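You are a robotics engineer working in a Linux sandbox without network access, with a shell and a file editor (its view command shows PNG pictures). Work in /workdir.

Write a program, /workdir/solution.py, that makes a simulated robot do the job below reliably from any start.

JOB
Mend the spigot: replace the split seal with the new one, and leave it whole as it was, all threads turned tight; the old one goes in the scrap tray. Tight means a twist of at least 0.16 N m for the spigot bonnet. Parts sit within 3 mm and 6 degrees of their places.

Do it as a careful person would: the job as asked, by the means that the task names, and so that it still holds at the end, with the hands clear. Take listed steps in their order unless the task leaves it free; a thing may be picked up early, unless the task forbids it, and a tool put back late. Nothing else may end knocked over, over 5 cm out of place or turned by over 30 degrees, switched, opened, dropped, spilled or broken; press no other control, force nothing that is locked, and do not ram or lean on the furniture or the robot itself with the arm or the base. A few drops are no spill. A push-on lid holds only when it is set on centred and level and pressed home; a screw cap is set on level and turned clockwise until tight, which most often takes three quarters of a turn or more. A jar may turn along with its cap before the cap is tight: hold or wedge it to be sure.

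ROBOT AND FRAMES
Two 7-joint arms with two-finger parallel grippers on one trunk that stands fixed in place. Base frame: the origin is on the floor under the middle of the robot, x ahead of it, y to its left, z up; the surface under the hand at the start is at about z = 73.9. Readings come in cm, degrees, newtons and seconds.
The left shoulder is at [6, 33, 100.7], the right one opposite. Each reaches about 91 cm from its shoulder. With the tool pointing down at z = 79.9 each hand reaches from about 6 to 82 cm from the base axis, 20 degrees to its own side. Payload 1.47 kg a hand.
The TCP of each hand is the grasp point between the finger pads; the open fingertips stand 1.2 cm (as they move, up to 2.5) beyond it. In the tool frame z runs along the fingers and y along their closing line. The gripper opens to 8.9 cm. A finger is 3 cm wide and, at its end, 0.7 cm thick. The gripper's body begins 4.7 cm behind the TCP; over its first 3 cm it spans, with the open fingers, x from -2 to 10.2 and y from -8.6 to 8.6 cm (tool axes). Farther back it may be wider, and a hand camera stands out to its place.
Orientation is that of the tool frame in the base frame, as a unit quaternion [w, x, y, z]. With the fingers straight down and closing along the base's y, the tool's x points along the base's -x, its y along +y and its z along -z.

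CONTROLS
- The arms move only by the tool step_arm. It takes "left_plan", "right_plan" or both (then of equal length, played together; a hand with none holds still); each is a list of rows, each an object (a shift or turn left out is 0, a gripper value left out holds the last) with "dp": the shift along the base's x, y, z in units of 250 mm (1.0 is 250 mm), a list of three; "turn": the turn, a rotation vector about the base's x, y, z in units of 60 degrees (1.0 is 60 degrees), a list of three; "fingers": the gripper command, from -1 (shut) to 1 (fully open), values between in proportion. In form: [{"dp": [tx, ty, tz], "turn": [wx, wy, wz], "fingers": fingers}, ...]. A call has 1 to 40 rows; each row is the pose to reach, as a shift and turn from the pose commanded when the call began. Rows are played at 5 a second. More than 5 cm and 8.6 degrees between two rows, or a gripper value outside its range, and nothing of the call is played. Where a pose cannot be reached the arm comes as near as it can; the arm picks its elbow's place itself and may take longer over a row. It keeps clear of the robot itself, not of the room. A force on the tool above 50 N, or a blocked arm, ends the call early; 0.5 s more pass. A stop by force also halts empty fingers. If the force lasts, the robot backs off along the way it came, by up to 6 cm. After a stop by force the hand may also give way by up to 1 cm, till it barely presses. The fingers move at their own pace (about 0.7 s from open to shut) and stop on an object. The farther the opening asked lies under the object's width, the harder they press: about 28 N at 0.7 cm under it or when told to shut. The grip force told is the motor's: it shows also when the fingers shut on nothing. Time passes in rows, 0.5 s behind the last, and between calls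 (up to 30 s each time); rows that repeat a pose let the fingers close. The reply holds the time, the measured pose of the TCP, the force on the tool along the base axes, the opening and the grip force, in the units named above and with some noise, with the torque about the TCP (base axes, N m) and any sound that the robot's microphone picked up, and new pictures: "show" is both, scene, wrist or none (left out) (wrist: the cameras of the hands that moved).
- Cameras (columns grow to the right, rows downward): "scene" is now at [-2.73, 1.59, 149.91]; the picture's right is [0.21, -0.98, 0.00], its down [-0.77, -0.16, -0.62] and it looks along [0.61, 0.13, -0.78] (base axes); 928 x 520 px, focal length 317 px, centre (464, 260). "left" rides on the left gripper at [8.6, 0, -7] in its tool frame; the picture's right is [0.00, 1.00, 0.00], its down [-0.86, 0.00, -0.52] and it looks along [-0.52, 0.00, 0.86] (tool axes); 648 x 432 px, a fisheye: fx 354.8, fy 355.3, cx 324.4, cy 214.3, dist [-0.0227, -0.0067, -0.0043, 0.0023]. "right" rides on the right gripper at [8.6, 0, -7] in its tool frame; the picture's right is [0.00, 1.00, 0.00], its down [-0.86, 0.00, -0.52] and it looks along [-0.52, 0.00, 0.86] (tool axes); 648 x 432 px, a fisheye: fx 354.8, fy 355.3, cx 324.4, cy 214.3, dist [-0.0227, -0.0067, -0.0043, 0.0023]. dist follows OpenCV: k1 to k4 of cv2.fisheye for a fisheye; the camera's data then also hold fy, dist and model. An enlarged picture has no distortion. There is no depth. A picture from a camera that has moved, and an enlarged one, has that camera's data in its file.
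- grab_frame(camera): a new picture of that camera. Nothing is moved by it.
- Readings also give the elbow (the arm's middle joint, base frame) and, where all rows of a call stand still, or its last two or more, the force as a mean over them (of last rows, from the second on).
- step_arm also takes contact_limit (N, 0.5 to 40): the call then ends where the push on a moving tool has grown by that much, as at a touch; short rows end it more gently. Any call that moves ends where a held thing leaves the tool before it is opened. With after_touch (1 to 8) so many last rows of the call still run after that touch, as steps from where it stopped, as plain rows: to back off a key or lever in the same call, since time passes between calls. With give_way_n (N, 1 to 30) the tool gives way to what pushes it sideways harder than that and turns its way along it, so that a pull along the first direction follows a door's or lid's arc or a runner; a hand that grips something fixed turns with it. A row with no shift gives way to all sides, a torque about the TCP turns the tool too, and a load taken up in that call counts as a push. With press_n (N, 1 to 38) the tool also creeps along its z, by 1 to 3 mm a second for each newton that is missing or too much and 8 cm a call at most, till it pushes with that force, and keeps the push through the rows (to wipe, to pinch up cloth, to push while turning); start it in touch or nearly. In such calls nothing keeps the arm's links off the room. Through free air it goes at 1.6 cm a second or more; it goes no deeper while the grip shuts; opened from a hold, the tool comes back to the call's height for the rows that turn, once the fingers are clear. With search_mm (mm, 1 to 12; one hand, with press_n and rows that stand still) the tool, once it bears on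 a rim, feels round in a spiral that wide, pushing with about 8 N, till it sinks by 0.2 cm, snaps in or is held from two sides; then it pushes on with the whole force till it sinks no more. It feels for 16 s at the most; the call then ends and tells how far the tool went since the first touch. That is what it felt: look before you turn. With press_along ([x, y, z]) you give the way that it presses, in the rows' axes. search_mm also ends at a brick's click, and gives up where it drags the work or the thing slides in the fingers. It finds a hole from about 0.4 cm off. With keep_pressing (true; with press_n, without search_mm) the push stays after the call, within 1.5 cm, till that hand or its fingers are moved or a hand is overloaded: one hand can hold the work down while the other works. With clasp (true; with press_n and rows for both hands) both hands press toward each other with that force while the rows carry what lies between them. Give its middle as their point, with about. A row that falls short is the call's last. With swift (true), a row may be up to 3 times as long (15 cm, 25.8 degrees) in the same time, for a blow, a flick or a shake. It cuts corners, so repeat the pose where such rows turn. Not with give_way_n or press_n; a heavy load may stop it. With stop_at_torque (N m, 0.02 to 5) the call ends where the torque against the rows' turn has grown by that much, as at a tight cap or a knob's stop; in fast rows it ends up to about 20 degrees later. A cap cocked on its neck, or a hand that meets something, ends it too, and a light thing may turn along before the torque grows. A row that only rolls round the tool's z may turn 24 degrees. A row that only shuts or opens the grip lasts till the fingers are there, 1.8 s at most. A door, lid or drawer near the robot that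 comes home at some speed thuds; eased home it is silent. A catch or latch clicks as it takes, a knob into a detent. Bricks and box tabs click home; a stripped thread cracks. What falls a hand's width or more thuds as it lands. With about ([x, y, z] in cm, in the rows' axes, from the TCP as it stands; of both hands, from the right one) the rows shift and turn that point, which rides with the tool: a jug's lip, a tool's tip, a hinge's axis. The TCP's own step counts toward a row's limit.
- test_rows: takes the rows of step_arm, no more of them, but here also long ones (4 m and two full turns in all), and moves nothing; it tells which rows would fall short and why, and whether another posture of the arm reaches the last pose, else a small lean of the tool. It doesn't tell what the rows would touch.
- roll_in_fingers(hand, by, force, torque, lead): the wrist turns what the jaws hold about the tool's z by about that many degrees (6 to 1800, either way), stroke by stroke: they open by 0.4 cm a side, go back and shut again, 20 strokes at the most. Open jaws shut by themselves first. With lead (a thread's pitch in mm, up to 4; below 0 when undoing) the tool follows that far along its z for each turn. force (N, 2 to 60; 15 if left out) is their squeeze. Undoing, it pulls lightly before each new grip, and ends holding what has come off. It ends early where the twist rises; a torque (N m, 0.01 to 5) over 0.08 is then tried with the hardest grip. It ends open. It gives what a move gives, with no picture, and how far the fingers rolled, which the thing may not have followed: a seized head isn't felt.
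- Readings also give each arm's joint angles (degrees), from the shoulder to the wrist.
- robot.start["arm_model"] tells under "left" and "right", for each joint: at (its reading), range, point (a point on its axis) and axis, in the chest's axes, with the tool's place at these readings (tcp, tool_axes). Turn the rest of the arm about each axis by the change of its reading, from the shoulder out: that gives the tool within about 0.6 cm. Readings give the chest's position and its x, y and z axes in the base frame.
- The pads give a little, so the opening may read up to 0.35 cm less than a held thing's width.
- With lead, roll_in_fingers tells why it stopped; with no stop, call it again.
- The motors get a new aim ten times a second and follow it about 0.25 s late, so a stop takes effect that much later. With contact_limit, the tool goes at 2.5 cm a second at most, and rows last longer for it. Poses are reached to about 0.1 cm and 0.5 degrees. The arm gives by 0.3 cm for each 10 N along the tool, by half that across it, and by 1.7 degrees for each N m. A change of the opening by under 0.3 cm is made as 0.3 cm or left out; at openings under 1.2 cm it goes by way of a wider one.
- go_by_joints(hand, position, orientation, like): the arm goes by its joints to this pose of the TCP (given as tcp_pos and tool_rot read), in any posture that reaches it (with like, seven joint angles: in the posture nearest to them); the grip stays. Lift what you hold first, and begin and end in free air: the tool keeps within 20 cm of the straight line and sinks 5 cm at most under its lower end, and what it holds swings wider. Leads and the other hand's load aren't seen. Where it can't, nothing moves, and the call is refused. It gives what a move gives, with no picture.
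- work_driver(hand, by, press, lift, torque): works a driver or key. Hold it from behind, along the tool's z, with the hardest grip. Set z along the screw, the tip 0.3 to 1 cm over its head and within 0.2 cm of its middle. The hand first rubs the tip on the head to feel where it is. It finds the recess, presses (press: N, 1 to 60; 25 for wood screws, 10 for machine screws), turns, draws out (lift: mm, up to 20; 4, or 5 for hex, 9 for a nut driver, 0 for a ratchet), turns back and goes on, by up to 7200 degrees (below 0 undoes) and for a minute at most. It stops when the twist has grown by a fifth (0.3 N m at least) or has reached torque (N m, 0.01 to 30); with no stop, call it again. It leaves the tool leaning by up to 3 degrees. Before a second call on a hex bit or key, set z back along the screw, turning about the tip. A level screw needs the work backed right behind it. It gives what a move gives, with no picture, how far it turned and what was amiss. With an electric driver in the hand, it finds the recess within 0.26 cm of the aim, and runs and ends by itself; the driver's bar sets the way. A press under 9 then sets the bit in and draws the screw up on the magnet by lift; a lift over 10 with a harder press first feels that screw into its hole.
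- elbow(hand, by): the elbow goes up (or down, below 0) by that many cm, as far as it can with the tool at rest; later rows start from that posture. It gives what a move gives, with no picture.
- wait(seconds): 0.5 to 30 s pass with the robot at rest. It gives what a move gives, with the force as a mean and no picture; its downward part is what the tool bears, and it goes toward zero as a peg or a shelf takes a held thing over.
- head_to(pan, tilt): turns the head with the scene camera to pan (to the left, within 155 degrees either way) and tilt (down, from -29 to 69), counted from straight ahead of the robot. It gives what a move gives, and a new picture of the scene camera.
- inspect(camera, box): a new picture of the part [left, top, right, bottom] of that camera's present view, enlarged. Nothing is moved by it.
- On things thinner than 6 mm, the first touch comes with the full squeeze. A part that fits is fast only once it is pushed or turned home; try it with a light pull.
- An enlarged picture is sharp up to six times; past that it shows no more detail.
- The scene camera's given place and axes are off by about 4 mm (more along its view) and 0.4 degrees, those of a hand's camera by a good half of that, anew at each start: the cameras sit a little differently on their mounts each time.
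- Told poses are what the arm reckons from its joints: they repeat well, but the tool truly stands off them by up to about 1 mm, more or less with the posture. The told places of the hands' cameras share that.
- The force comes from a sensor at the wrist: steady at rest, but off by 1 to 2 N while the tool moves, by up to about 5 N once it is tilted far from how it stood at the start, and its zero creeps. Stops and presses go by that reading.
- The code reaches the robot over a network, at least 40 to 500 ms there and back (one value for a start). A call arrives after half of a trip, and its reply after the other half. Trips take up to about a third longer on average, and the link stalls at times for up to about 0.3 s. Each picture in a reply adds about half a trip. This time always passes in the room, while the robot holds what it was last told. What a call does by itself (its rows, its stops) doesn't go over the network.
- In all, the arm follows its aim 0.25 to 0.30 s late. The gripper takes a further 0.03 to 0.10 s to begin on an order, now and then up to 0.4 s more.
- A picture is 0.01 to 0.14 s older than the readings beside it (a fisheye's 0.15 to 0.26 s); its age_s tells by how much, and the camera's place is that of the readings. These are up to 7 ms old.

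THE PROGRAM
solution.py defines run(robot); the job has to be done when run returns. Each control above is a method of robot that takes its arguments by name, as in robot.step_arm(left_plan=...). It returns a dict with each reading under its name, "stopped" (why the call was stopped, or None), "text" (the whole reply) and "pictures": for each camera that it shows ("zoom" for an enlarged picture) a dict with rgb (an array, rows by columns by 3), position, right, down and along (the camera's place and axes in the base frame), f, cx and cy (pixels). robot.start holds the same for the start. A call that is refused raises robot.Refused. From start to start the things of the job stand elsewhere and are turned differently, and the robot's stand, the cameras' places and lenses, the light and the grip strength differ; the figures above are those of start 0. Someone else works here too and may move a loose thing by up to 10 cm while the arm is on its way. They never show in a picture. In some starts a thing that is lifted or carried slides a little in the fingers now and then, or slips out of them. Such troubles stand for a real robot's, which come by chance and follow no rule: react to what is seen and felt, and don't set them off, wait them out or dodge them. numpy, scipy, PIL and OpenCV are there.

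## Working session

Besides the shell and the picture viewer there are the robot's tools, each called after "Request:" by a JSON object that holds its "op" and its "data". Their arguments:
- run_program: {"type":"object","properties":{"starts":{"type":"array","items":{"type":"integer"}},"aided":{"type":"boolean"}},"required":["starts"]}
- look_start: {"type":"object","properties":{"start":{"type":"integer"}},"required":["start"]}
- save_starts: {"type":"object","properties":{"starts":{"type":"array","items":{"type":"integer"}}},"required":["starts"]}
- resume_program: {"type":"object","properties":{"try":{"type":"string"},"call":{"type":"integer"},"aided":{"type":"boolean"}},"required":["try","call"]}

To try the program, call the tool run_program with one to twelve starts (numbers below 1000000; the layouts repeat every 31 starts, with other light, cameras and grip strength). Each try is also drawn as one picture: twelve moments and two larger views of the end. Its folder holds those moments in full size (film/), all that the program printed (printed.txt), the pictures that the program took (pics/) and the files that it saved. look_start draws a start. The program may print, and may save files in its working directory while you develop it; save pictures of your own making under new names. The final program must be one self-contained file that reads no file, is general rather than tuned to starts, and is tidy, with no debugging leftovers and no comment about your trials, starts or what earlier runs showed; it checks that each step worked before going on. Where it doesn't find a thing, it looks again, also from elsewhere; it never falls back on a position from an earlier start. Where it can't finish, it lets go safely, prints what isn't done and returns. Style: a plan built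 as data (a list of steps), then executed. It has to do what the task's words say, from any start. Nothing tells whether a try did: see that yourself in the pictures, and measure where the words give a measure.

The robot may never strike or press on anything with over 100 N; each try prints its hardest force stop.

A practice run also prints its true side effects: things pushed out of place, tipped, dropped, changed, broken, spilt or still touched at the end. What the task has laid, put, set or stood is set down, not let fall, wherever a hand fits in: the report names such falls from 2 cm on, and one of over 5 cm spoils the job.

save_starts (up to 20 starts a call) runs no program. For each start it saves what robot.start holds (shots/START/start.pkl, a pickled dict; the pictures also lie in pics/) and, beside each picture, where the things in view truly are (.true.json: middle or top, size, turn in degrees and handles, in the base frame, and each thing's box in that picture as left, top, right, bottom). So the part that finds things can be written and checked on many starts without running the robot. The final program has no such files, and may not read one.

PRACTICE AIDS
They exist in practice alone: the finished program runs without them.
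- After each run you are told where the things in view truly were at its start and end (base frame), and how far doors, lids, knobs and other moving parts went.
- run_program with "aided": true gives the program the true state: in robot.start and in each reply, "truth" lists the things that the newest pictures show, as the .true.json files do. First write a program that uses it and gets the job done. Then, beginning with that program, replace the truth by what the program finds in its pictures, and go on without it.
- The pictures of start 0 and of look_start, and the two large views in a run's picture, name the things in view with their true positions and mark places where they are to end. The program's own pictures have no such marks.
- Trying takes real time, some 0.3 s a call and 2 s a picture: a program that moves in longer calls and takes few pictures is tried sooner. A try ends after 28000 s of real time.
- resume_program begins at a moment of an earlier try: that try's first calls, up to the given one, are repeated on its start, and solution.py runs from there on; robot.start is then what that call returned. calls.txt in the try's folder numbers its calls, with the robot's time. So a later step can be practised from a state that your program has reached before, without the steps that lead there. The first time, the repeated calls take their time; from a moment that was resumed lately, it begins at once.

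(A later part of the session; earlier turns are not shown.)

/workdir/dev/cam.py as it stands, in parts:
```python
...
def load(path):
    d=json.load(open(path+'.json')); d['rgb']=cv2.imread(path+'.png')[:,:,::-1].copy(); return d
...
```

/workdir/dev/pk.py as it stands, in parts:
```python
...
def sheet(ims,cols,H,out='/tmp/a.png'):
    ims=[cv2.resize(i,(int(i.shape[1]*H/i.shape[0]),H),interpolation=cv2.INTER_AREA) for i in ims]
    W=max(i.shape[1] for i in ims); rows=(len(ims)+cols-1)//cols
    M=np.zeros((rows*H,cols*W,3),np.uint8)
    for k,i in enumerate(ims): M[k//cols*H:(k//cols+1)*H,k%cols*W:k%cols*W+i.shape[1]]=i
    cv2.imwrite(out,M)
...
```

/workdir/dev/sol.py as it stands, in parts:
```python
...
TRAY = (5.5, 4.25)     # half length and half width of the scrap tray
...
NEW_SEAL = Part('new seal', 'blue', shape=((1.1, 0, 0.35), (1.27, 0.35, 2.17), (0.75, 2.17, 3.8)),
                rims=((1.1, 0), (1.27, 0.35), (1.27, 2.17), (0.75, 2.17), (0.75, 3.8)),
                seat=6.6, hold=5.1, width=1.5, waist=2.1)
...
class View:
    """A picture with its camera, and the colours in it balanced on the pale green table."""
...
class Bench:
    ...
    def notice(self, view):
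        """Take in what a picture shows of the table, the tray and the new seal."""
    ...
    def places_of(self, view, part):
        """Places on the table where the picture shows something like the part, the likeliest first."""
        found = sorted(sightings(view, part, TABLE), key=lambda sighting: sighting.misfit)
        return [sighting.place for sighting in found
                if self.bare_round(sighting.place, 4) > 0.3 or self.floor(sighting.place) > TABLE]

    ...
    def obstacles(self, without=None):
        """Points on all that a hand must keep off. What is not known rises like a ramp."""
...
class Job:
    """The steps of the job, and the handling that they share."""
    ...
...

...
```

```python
            place = np.array([point[0] + ahead, point[1] + left, TABLE + 27])
            hand = min(self.hands, key=lambda hand: apart(hand.shoulder, place) - 12 * (hand is self.main))
            distance, bearing = apart(place, hand.shoulder), hand.bearing(place)
            place += (np.clip(distance, 46, 58) - distance) * heading(bearing)
            for turn in (45, 135, 225, 315):
                self.travel(hand, Stance(place, bearing + turn), FULL_OPENING)
                yield self.look(hand)
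            self.withdraw(hand)
            pan, tilt = angle_of(place), np.degrees(np.arctan2(75, np.hypot(*place[:2])))
            self.robot.head_to(pan=float(pan), tilt=float(tilt))
            yield self.look()

    # -- finding, taking and setting down loose parts

    def choose_grip(self, part, pose, yaw):
        """The grip that does most to bring the part to where it is needed next."""
        choices, perched = [], self.bench.perched(pose)
        for stance, width, plain in grips(part, pose, self.bench.floor(pose.base)):
            held = stance.to_tool(pose)
            after = replace(stance, lean=resting_lean(held, stance.lean)).from_tool(held)
            for hand in self.hands:
                cost = abs(wrapped(stance.yaw - yaw)) / 120 + abs(stance.lean) / 25 + 3 * (width == part.length)
                cost += (hand is not self.main) + 1.5 * (not plain)
                if part is OLD_SEAL:
                    cost += 0.5 * max(apart(hand.shoulder, self.bench.tray.base) - 75, 0)
                elif not (plain and hand is self.main) and after.axis[2] < pose.axis[2] + 0.5:
                    cost += 6
                if plain or not perched:
                    choices.append(Choice(cost, hand, stance, width))
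        fitted = self.bench.obstacles(without=part)
        return cheapest(choices, fitted)

    def examine(self, part, guess, yaw):
        """Hover over the guess and look; returns the part's pose or None."""
        grip = self.choose_grip(part, guess, yaw)
        if grip is None:
            return None
        self.travel(grip.hand, grip.hover, grip.opening)
        return self.bench.recognise(self.look(grip.hand), part, guess.base)

    def locate(self, part):
        """Find a loose part: first where it was last, then wherever a picture shows its like."""
        last = self.bench.loose[part]
        tried = []

        def guesses():
            if apart(last.base, self.bench.spigot) < 8:
                yield self.bench.seated(part, 3)
            for view in self.views_around(last.base):
                for place in sorted(self.bench.places_of(view, part), key=lambda place: apart(place, last.base)):
                    if apart(place, last.base) < 45:
                        yield Pose(place, UP)

        for guess in chain([last], guesses()):
            looks = sum(np.linalg.norm(guess.base - place) < 4 for place in tried)
            if looks < 3:
                tried.append(guess.base)
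                pose = self.examine(part, guess, WORK_YAW + 110 * (looks + self.attempt // 2))
                if pose:
                    self.bench.loose[part] = pose
                    return pose
        raise LookupError(f'the {part.name} is nowhere to be seen')

    def close_on(self, hand, part, pose, grip):
        """From above the part, go down round it and shut the fingers; check that they hold it."""
        above = hand.stance
        hand.move(grip.stance, pace=0.8, contact_limit=6)
        showing = part.above(TABLE + NECK - pose.base[2]) if self.bench.perched(pose) and part.radius < BORE else part
        if hand.misses(grip.stance) < 0.6:
            now, sharpness = hand.look().fit(showing, pose, 0.7 * np.eye(3)[:2])
            if sharpness > 0.4 and apart(now.base, pose.base) < 0.45:
                hand.open_to(0)
                if -0.45 < hand.opening - grip.width < 0.3:
                    held = hand.stance.to_tool(pose)
                    held = Pose(held.base - [0, held.at(part.waist)[1], 0], held.axis)
                    hand.load = Load(part, held, hand.opening, grip.stance.lean)
                    return
                hand.open_to(grip.opening)
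        hand.move(above)
        raise Setback(f'the {part.name} was not where the fingers went')

    def pick(self, part):
        """Take a loose part in the best grip that it offers; returns the hand that holds it."""
        pose = self.locate(part)
        for _ in range(4):
            grip = self.choose_grip(part, pose, WORK_YAW + 110 * (self.attempt // 2))
            if grip is None:
                raise Setback(f'no hand can get at the {part.name}')
            self.travel(grip.hand, grip.hover, grip.opening)
            before, pose = pose, self.bench.recognise(self.look(grip.hand), part, pose.base)
            if pose is None:
                raise Setback(f'the {part.name} is no longer where it was')
            self.bench.loose[part] = pose
            if np.linalg.norm(pose.base - before.base) < 0.6 and pose.axis @ before.axis > 0.99:
                break
        else:
            raise Setback(f'the {part.name} does not keep still')
        hand = grip.hand
        grip = replace(grip, stance=grip.stance.shifted(pose.at(part.waist) - before.at(part.waist)))
        hand.settle(grip.hover)
        self.close_on(hand, part, pose, grip)
        del self.bench.loose[part]
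        hand.load.seen, _ = self.measure_load(hand, hand.load.pose)
        if self.bench.perched(pose):
            self.pull_off(hand)
            hand.load.seen = None
        return hand

    def measure_load(self, hand, guess, span=1.0):
        """The pose of the held part in the tool's frame as the camera sees it, and its sharpness."""
        stance = hand.stance
        x, y, z = stance.rotation.as_matrix().T
        pose, sharpness = hand.look().fit(hand.load.part, stance.from_tool(guess), [0.6 * span * x, span * z],
                                          [14 * span * y], stance.tcp + 1.2 * z)
        return stance.to_tool(pose), sharpness

    def follow_slide(self, hand):
        """Correct the held part's pose if it has slid in the fingers."""
        load = hand.load
        _, unmoved = self.measure_load(hand, load.seen, span=0.05)
        seen, sharpness = self.measure_load(hand, load.seen)
        if sharpness < 0.45 or abs(hand.opening - load.width) > 0.35:
            load.seen = None
            raise Setback(f'the {load.part.name} has slid too far in the fingers')
        if sharpness > unmoved + 0.08:
            load.pose = Pose(load.pose.base + seen.base - load.seen.base,
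                             unit(load.pose.axis + seen.axis - load.seen.axis))
            load.seen = seen

    def placing(self, hand, spot, yaw, lean):
        """The stance in which the held part, or else a finger, just touches down at the spot."""
        part, stance = hand.load.part, Stance(np.zeros(3), yaw, lean)
        pose = stance.from_tool(hand.load.pose)
        below = max(-part.surface(pose)[..., 2].min(), stance.overhang)
        return stance.shifted(spot - pose.at(1.2)).level_at(self.bench.floor(spot) + below)

    def choose_spot(self, hand, near):
        """A bare spot for the held part, near the point and where the main hand can take it again."""
        lean, choices = resting_lean(hand.load.pose, hand.load.lean), []
        spots = sorted(((apart(spot, near) / 8 + 0.6 * max(9 - room, 0), spot)
                        for spot, room in self.bench.free_spots()
                        if 47 < apart(spot, self.main.shoulder) < 62 and apart(spot, hand.shoulder) < 66),
                       key=lambda pair: pair[0])
        for (cost, spot), yaw in product(spots[:80], np.arange(0, 360, 30.0)):
            stance = self.placing(hand, spot, yaw, lean)
            after = stance.from_tool(hand.load.pose)
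            cost += abs(wrapped(yaw - WORK_YAW)) / 120 + 4 * abs(after.axis @ heading(self.main.bearing(spot)))
            choices.append(Choice(cost, hand, stance, hand.opening))
        return cheapest(choices, self.bench.obstacles())

    def choose_tray_stance(self, hand):
        """A way to set the held part down in the middle of the tray, or None."""
        lean = resting_lean(hand.load.pose, hand.load.lean)
        choices = [Choice(tilt / 10 + abs(wrapped(yaw - hand.stance.yaw)) / 120, hand,
                          self.placing(hand, self.bench.tray.base, yaw, lean + tilt), hand.opening)
                   for yaw, tilt in product(np.arange(0, 360, 15.0), (0, 12, 20, 27, 34))]
        return cheapest(choices, self.bench.obstacles())

    def set_down(self, hand, choose):
        """Carry the held part to the chosen place, lower it till it touches and let it go."""
        choice = choose()
        for _ in range(3):
            if choice is None:
                return False
            self.travel(hand, choice.hover)
            self.look(hand)
            planned, choice = choice, choose()
            if choice and apart(choice.stance.tcp, planned.stance.tcp) < 4.5:
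                choice = planned if choice.hand.misses(choice.hover) > 1.5 else choice
                break
        else:
            raise Setback('the place to set down does not stay the same')
        hand.settle(choice.hover)
        touched = (hand.move(choice.stance.shifted(1.2 * UP), pace=0.8, contact_limit=4)
                   or hand.move(choice.stance.shifted(-1.0 * UP), pace=0.2, contact_limit=3))
        if not touched or hand.stance.tcp[2] > choice.stance.tcp[2] + 1.8:
            hand.move(choice.hover)
            raise Setback(f'the {hand.load.part.name} did not touch down where it should')
        self.bench.loose[hand.load.part] = hand.stance.from_tool(hand.load.pose)
        hand.release()
        hand.move(choice.hover, pace=2)
        return True

    def put_by(self, hand, near):
        if not self.set_down(hand, lambda: self.choose_spot(hand, near)):
            raise Setback(f'there is no room to set the {hand.load.part.name} down')

    def holder(self):
        return next((hand for hand in self.hands if hand.load), None)

    def fetch(self, part):
        """Get the part upright into the main hand; stand it up or bring it nearer first if need be."""
        for _ in range(6):
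            hand = self.holder() or self.pick(part)
            load = hand.load
            if hand is self.main and load.seen and load.lean == 0 and load.pose.axis[2] < -0.97:
                return hand
            self.put_by(hand, hand.stance.tcp)
        raise Setback(f'the {part.name} cannot be brought upright')

    def after_slip(self):
        """Let the fallen part come to rest, and note where to look for it."""
        hand = self.holder()
        part, hand.load = hand.load.part, None
        self.bench.loose[part] = Pose(np.array([*hand.stance.tcp[:2], TABLE]), UP)
        hand.open_to(FULL_OPENING / 2 + part.radius)
        self.robot.wait(seconds=1.5)

    # -- at the spigot

    def over_spigot(self, height, yaw=WORK_YAW):
        return Stance(self.bench.spigot + height * UP, yaw)

    def gauge(self, part):
        """Look at a part on the spigot; returns its pose and how far it is off its seat."""
        self.travel(self.main, self.over_spigot(part.seat + part.length + 3.5), max(part.width + 2.6, 4.5))
        pose, score = self.bench.on_spigot(self.look(self.main), part)
        if score < 0.5:
            return None, np.inf
        return pose, np.linalg.norm(pose.base - self.bench.seated(part).base)

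    def pull_off(self, hand):
        """Draw the held part straight up till it is free of the spigot."""
        start, unloaded = hand.stance, hand.felt()
        for _ in range(25):
            force = hand.read('force') - unloaded
            if force[2] < -42:
                break
            hand.nudge(0.4 * UP + force * [0.015, 0.015, 0])
            if hand.stance.tcp[2] > start.tcp[2] + 0.7 and abs(hand.read('force')[2] - unloaded[2]) < 2:
                below = hand.stance.from_tool(hand.load.pose).base[2]
                top = max([NECK] + [part.seat + part.length for part in self.bench.fitted])
                hand.move(start.level_at(hand.stance.tcp[2] + max(TABLE + top + 2 - below, 0)), pace=0.8)
                return
        hand.ease(unloaded)
        raise Setback(f'the {hand.load.part.name} does not come off')

    def aligned(self, hand, height):
        """The stance that has the held part upright on the spigot's axis, its base at this height."""
        stance = Stance(np.zeros(3), WORK_YAW, resting_lean(hand.load.pose, 0))
        return stance.shifted(self.bench.spigot + height * UP - stance.from_tool(hand.load.pose).base)

    def lower_on(self, part, first, last):
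        """Fetch the part and lower it over what begins at the first height, down to the last."""
        hand = self.fetch(part)
        self.travel(hand, self.aligned(hand, first + 2))
        self.follow_slide(hand)
        hand.move(self.aligned(hand, first + 1), pace=0.5)
        hand.settle(self.aligned(hand, first + 1))
        unloaded, goal = hand.felt(), self.aligned(hand, last)
        hand.move(goal.shifted(-0.6 * UP), pace=0.25, contact_limit=4)
        if hand.stance.tcp[2] > goal.tcp[2] + 0.35:
            hand.play([{}] * 5, press_n=9, search_mm=5)
        if hand.stance.tcp[2] > goal.tcp[2] + 0.35:
            hand.ease(unloaded)
            hand.move(self.aligned(hand, first + 2), pace=0.8)
            hand.load.seen = None
            raise Setback(f'the {part.name} does not go on')
        return hand, unloaded

    def push_home(self, hand, z, unloaded):
        """Push straight down till the TCP is at this level and stops, or the force is at its limit."""
        for _ in range(30):
            before, force = hand.stance.tcp[2], hand.read('force') - unloaded
            if force[2] > HARDEST_PUSH - 2:
                break
            step = min(0.4, (HARDEST_PUSH - force[2]) / 20)
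            if hand.nudge(force * [0.015, 0.015, 0] - step * UP):
                break
            if before - 0.05 < hand.stance.tcp[2] < z + 0.15 and force[2] > 15:
                break
        hand.ease(unloaded)

    def leave_on_spigot(self, hand):
        """Let go of the part and rise; until it is seen to be seated, it counts as loose."""
        part = hand.load.part
        self.bench.loose[part] = hand.stance.from_tool(hand.load.pose)
        hand.release()
        hand.move(hand.stance.shifted(2.5 * UP), pace=1)

    def count_as_fitted(self, part):
        del self.bench.loose[part]
        self.bench.fitted.append(part)

    def sight_spigot(self, view):
        """Where a picture shows the closed spigot, and how sharply."""
        for sighting in sightings(view, BONNET, TABLE + BONNET.seat):
            if self.bench.bare_round(sighting.place, 9) > 0.45 and self.bench.bare_round(sighting.place, 2) < 0.9:
                yield sighting

    # -- the steps

    def survey(self):
        """Find the spigot, the tray and the new seal."""
        bench, pictures = self.bench, self.robot.start['pictures']
        views = [View(picture) for picture in pictures.values()] if self.attempt == 0 else []
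        for view in views:
            bench.notice(view)
        ahead = np.array([55.0, 0.0, TABLE])
        for view in self.views_around(ahead):
            views.append(view)
            spigot = agreed([[s.place for s in self.sight_spigot(view)] for view in views])
            seal = agreed([bench.places_of(view, NEW_SEAL) for view in views])
            if spigot is not None and seal is not None and bench.tray:
                bench.spigot = np.array([*spigot[:2], TABLE])
                bench.loose[NEW_SEAL] = Pose(seal, UP)
                self.main = min(self.hands, key=lambda hand: apart(hand.shoulder, spigot))
                return
        raise LookupError('the spigot, the tray and the new seal are not all to be seen')

    def measure(self):
        """Look at the bonnet from all sides: that fixes the spigot's axis and the camera's mount."""
        bench, hand = self.bench, self.main
        bearing, high = hand.bearing(bench.spigot), CLOSED.seat + CLOSED.length + 4
        self.travel(hand, self.over_spigot(high + 2, bearing + 45).shifted(-5 * heading(bearing)), FULL_OPENING)
        near = [s.place for s in sightings(self.look(hand), BONNET, TABLE + BONNET.seat)
                if apart(s.place, bench.spigot) < 4]
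        if not near:
            raise Setback('the bonnet is not seen from close by')
        bench.spigot = np.array([*near[0][:2], TABLE])

        stances = [self.over_spigot(high, bearing + turn) for turn in (45, 135, 225, 315)]
        rows, sides, pipe = [np.diag([0, 0, 4, 4, 4, 4, 4, 4])], [np.zeros(8)], 0
        around = heading(np.arange(0, 360, 5.0))
        for stance in stances + [self.over_spigot(high - 5.5)]:
            self.travel(hand, stance)
            view = self.look(hand)
            pose, sharpness = view.fit(CLOSED, bench.seated(CLOSED), view.axes * [[0.9], [0.9], [1.2]])
            if sharpness < 0.5:
                raise Setback('the bonnet does not show clearly')
            lever = view.axes @ (pose.at(4.0) - view.origin)
            weight = np.array([30, 30, 8])
            rows.append(np.c_[view.axes[:, :2], -np.eye(3), np.radians(np.cross(np.eye(3), lever))] * weight[:, None])
            sides.append(view.axes @ (pose.base - bench.seated(CLOSED).base) * weight)
            ring = bench.spigot + 5.5 * UP + np.array([3.3, 4.2])[:, None, None] * around
            pipe = np.maximum(pipe, view.sample(view.light, view.project(ring)).mean(axis=0))
        errors = np.linalg.lstsq(np.vstack(rows), np.concatenate(sides), rcond=None)[0]
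        bench.spigot = bench.spigot + [*errors[:2], 0]
        bench.pipe = around[np.argmin(ndimage.uniform_filter1d(pipe, 9, mode='wrap'))]
        hand.mount = hand.mount + errors[2:]

    def back_off_thread(self, hand):
        """Unscrew the bonnet that is between the fingers, and lift it off."""
        for call in range(6):
            if 'come off' in hand.roll(-1800, force=30 if call < 3 else 55):
                break
        else:
            hand.open_to(FULL_OPENING)
            raise Setback('the bonnet does not come off its thread')
        hand.load = Load(BONNET, Pose(BONNET.hold * UP, -UP), hand.opening, 0)
        self.bench.fitted = [part for part in self.bench.fitted if part is not BONNET]
        self.bench.loose.pop(BONNET, None)
        self.pull_off(hand)

    def grip_fitted(self, part):
        pose, _ = self.gauge(part)
        if pose is None:
            raise Setback(f'the {part.name} is not seen on the spigot')
        grip = Choice(0, self.main, Stance(np.array([*self.bench.spigot[:2], pose.base[2] + part.hold]), WORK_YAW),
                      part.width)
        self.close_on(self.main, part, Pose(grip.stance.tcp - part.hold * UP, UP), grip)

    def unscrew(self):
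        if BONNET in self.bench.fitted:
            self.grip_fitted(BONNET)
            self.main.load = None
            self.back_off_thread(self.main)

    def draw_out(self, part):
        if part in self.bench.fitted:
            self.grip_fitted(part)
            self.bench.fitted.remove(part)
        if self.main.load:
            self.pull_off(self.main)

    def set_aside(self, part):
        for _ in range(3):
            if self.holder():
                self.put_by(self.holder(), self.bench.spigot)
            if not self.bench.perched(self.locate(part)):
                return
            self.pick(part)
        raise Setback(f'the {part.name} is still on the spigot')

    def scrap(self, part):
        for _ in range(4):
            hand = self.holder()
            if hand and not self.set_down(hand, lambda: self.choose_tray_stance(hand)):
                self.put_by(hand, self.bench.tray.base)
            pose = self.locate(part)
            if self.bench.in_tray(pose.at(part.length / 2), -1) and pose.base[2] < TABLE + 5:
                return
            self.pick(part)
        raise Setback(f'the {part.name} is not in the tray')

    def fit_seal(self, part):
        hand, unloaded = self.lower_on(part, NECK, NECK - 0.6)
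        self.push_home(hand, self.aligned(hand, part.seat).tcp[2], unloaded)
        self.leave_on_spigot(hand)
        for _ in range(3):
            pose, off = self.gauge(part)
            if off < 0.2:
                return self.count_as_fitted(part)
            if pose is None or pose.base[2] > TABLE + NECK - 0.3:
                break
            hand.open_to(0)
            touch = self.over_spigot(part.seat + part.length + FINGER_TIP)
            unloaded = hand.felt()
            hand.move(touch, pace=0.3, contact_limit=4)
            self.push_home(hand, touch.tcp[2], unloaded)
            hand.move(hand.stance.shifted(2 * UP))
        raise Setback(f'the {part.name} is not home in its seat')

    def fit_stem(self, part):
        hand, unloaded = self.lower_on(part, NEW_SEAL.seat + NEW_SEAL.length, part.seat)
        hand.ease(unloaded)
        self.leave_on_spigot(hand)
        if self.gauge(part)[1] > 0.3:
            raise Setback(f'the {part.name} does not stand in its place')
        self.count_as_fitted(part)

    def screw_on(self):
        hand, _ = self.lower_on(BONNET, STEM.seat + STEM.length, NECK - 0.2)
        hand.load = None
        self.bench.loose[BONNET] = self.bench.seated(BONNET, 1)
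        tight = any('torque asked' in hand.roll(1800, force=30, torque=TIGHTEN_TO) for _ in range(4))
        hand.open_to(FULL_OPENING)
        hand.move(hand.stance.shifted(3 * UP), pace=1)
        pose, off = self.gauge(BONNET)
        if tight and off < 0.25:
            return self.count_as_fitted(BONNET)
        if pose and pose.base[2] < TABLE + NECK - 0.35:
            self.grip_fitted(BONNET)
            hand.load = None
            self.back_off_thread(hand)
        raise Setback('the bonnet did not run down its thread')

    def prove_tight(self):
        """Twist the bonnet once more by hand, and read what it bears."""
        hand = self.main
        self.grip_fitted(BONNET)
        hand.load = None
        hand.felt()
        idle, borne = hand.read('ft_torque')[2], 0
        for _ in range(20):
            hand.play([{'turn': [0, 0, -1 / 60]}] * 3)
            borne = hand.read('ft_torque')[2] - idle
            if borne > 0.8 * TIGHTEN_TO:
                break
        hand.release()
        if borne < 1.25 * TIGHT:
            hand.roll(720, force=40, torque=TIGHTEN_TO)
            hand.open_to(FULL_OPENING)
            hand.move(hand.stance.shifted(5 * UP), pace=1)
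            raise Setback('the bonnet was not tight yet')

    def stand_clear(self):
        hand = self.holder()
        if hand:
            self.put_by(hand, hand.stance.tcp)
        for hand in self.hands:
            self.withdraw(hand)

    def carry_out(self, action, *arguments):
        """Do a step, again after each setback; returns why it could not be done, or None."""
        trouble = None
        for self.attempt in range(ATTEMPTS):
            try:
                action(self, *arguments)
                return None
            except LookupError as error:
                return str(error)
            except (Setback, self.robot.Refused) as error:
                trouble = str(error)
                print(f'Setback: {trouble}.')
                if isinstance(error, Slipped):
                    self.after_slip()
        return trouble


def agreed(places_by_view):
    """The place on which most pictures agree, at least two of them; or None."""
    groups = [[other for places in places_by_view for other in places if apart(other, place) < 2.5]
              for place in chain(*places_by_view)]
    group = max(groups, key=len, default=[])
    return np.mean(group, axis=0) if len(group) > 1 else None


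@dataclass(frozen=True)
class Step:
    words: str
    action: callable
    arguments: tuple = ()
    needed: bool = True     # whether the later steps depend on it


PLAN = [
    Step('find the spigot, the tray and the new seal', Job.survey),
    Step('measure the spigot', Job.measure),
    Step('unscrew the bonnet', Job.unscrew),
    Step('set the bonnet aside', Job.set_aside, (BONNET,)),
    Step('lift the stem out', Job.draw_out, (STEM,)),
    Step('set the stem aside', Job.set_aside, (STEM,)),
    Step('pull the split seal out', Job.draw_out, (OLD_SEAL,)),
    Step('put the split seal in the scrap tray', Job.scrap, (OLD_SEAL,), needed=False),
    Step('push the new seal home', Job.fit_seal, (NEW_SEAL,)),
    Step('put the stem back', Job.fit_stem, (STEM,)),
    Step('screw the bonnet on', Job.screw_on),
    Step('check that the bonnet is tight', Job.prove_tight),
]


def run(robot):
    job, undone = Job(robot), []
    for number, step in enumerate(PLAN):
        trouble = job.carry_out(step.action, *step.arguments)
        if trouble:
            undone.append(f'{step.words} ({trouble})')
            if step.needed:
                undone += [later.words for later in PLAN[number + 1:]]
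                break
    trouble = job.carry_out(Job.stand_clear)
    if trouble:
        undone.append(f'clear the hands ({trouble})')
    print('Not done: ' + '; '.join(undone) + '.' if undone else 'The spigot is mended.')
```

```text
New file created successfully at /workdir/dev/sol.py
```

```bash
cd /workdir && cat > dev/ts1.py <<'E'
# survey on the saved starts
import sys,time,pickle,json,glob; sys.path.insert(0,'dev')
from sol import *; from pk import sheet
np.set_printoptions(precision=1,suppress=True,linewidth=200)
class R: pass
ims=[]
for s in range(31):
    r=R(); r.start=pickle.load(open(f'shots/{s}/start.pkl','rb')); T={}
    for f in glob.glob(f'shots/{s}/pics/*.true.json'):
        for t in json.load(open(f))['things']: T[t['name']]=np.array(t.get('centre',[0,0,0]))
    j=Job(r); V=[View(p) for p in r.start['pictures'].values()]; b=j.bench
    for v in V: b.notice(v)
    for v in V: b.notice(v)
    sp=[[x.place for x in j.sight_spigot(v)] for v in V]; se=[b.places_of(v,NEW_SEAL) for v in V]
    def f(L,n): return ' | '.join(' '.join(str((p-T[n])[:2]) for p in l) for l in L) if n in T else '?'
    print(s,'SP',f(sp,'spigot bonnet'),' SEAL',f(se,'new seal'),' TRAY',None if not b.tray else (b.tray.base-T['scrap tray'])[:2])
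    im=np.dstack([b.bare*150]*3).astype(np.uint8); o=b.obstacles()
    for p in o:
        i,k=int(p[0]-10),int(p[1]+80)
        if 0<=i<105 and 0<=k<161: im[i,k]=(0,0,int(60+7*(p[2]-74)))
    ims.append(cv2.resize(im[::-1,::-1],None,fx=2,fy=2,interpolation=cv2.INTER_NEAREST))
sheet(ims,6,210)
E
python3 dev/ts1.py
```

```text
0 SP [-23.2  46.4] [0.8 0.4] | [ 0.2 -0. ] | [ 0.4 -0.2] [-21.4  54.7]  SEAL [0.6 0.3] | [-0.2 -0.1] | [-0.1 -0.2]  TRAY [ 0.1 -0.4]Traceback (most recent call last):
  File "/workdir/dev/ts1.py", line 20, in <module>
    if 0<=i<105 and 0<=k<161: im[i,k]=(0,0,int(60+7*(p[2]-74)))
                              ~~^^^^^
OverflowError: Python integer 256 out of bounds for uint8
```

View /tmp/a.png

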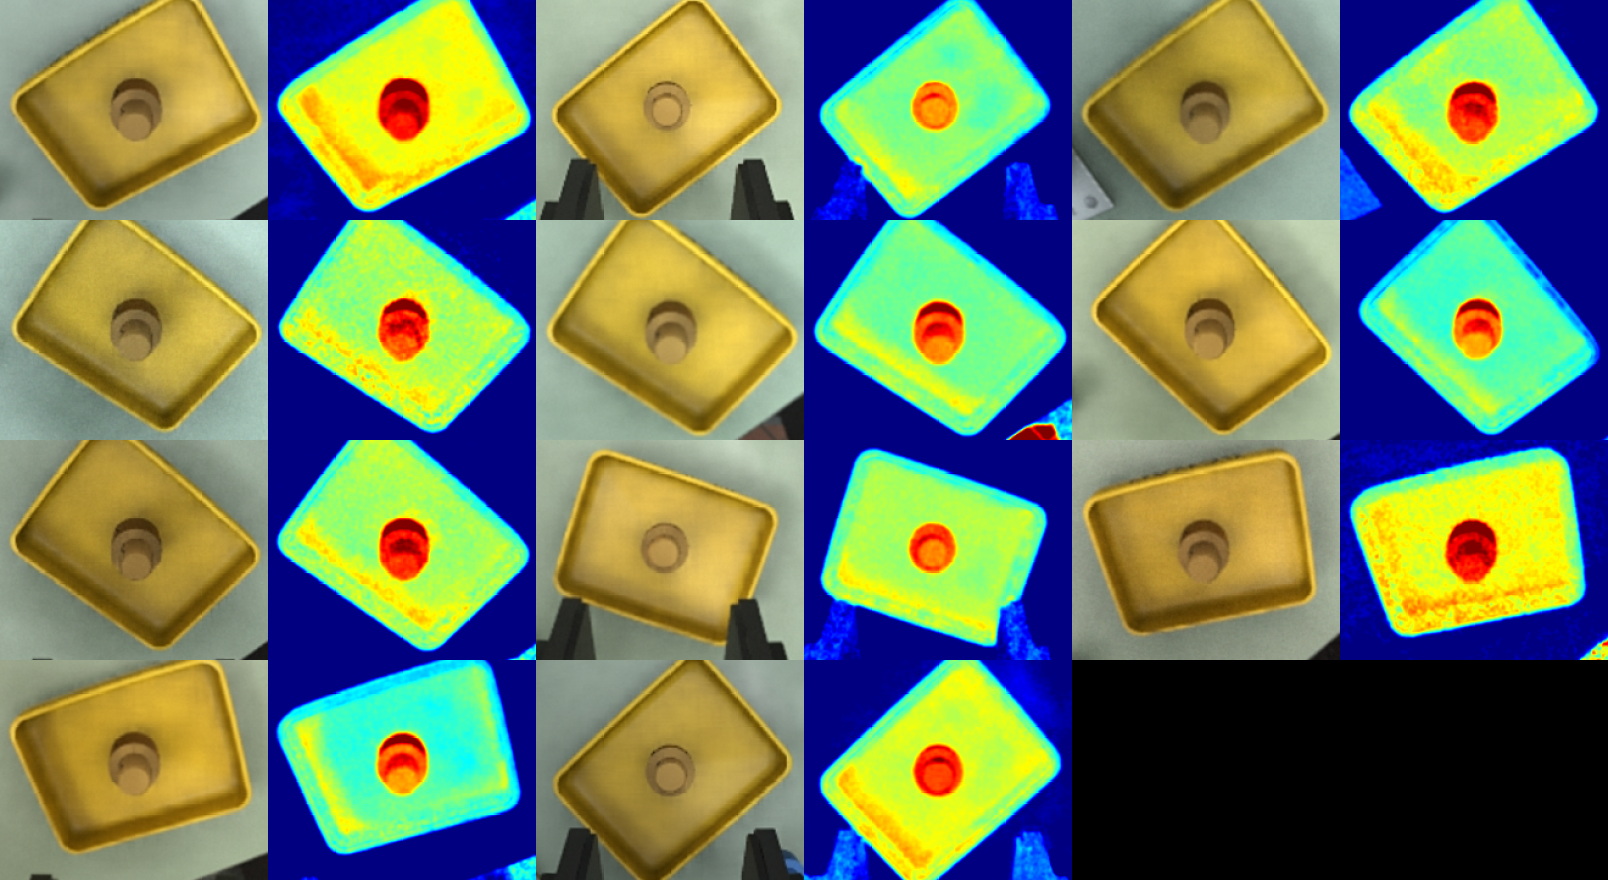

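```bash
cd /workdir && sed -i 's/int(60+7\*(p\[2\]-74))/min(255,int(60+7*(p[2]-74)))/' dev/ts1.py && python3 dev/ts1.py | tr -s ' '
```

```text
0 SP [-23.2 46.4] [0.8 0.4] | [ 0.2 -0. ] | [ 0.4 -0.2] [-21.4 54.7] SEAL [0.6 0.3] | [-0.2 -0.1] | [-0.1 -0.2] TRAY [ 0.1 -0.4]Traceback (most recent call last):
  File "/workdir/dev/ts1.py", line 16, in <module>
    print(s,'SP',f(sp,'spigot bonnet'),' SEAL',f(se,'new seal'),' TRAY',None if not b.tray else (b.tray.base-T['scrap tray'])[:2])
                                                                                                             ~^^^^^^^^^^^^^^
KeyError: 'scrap tray'
```

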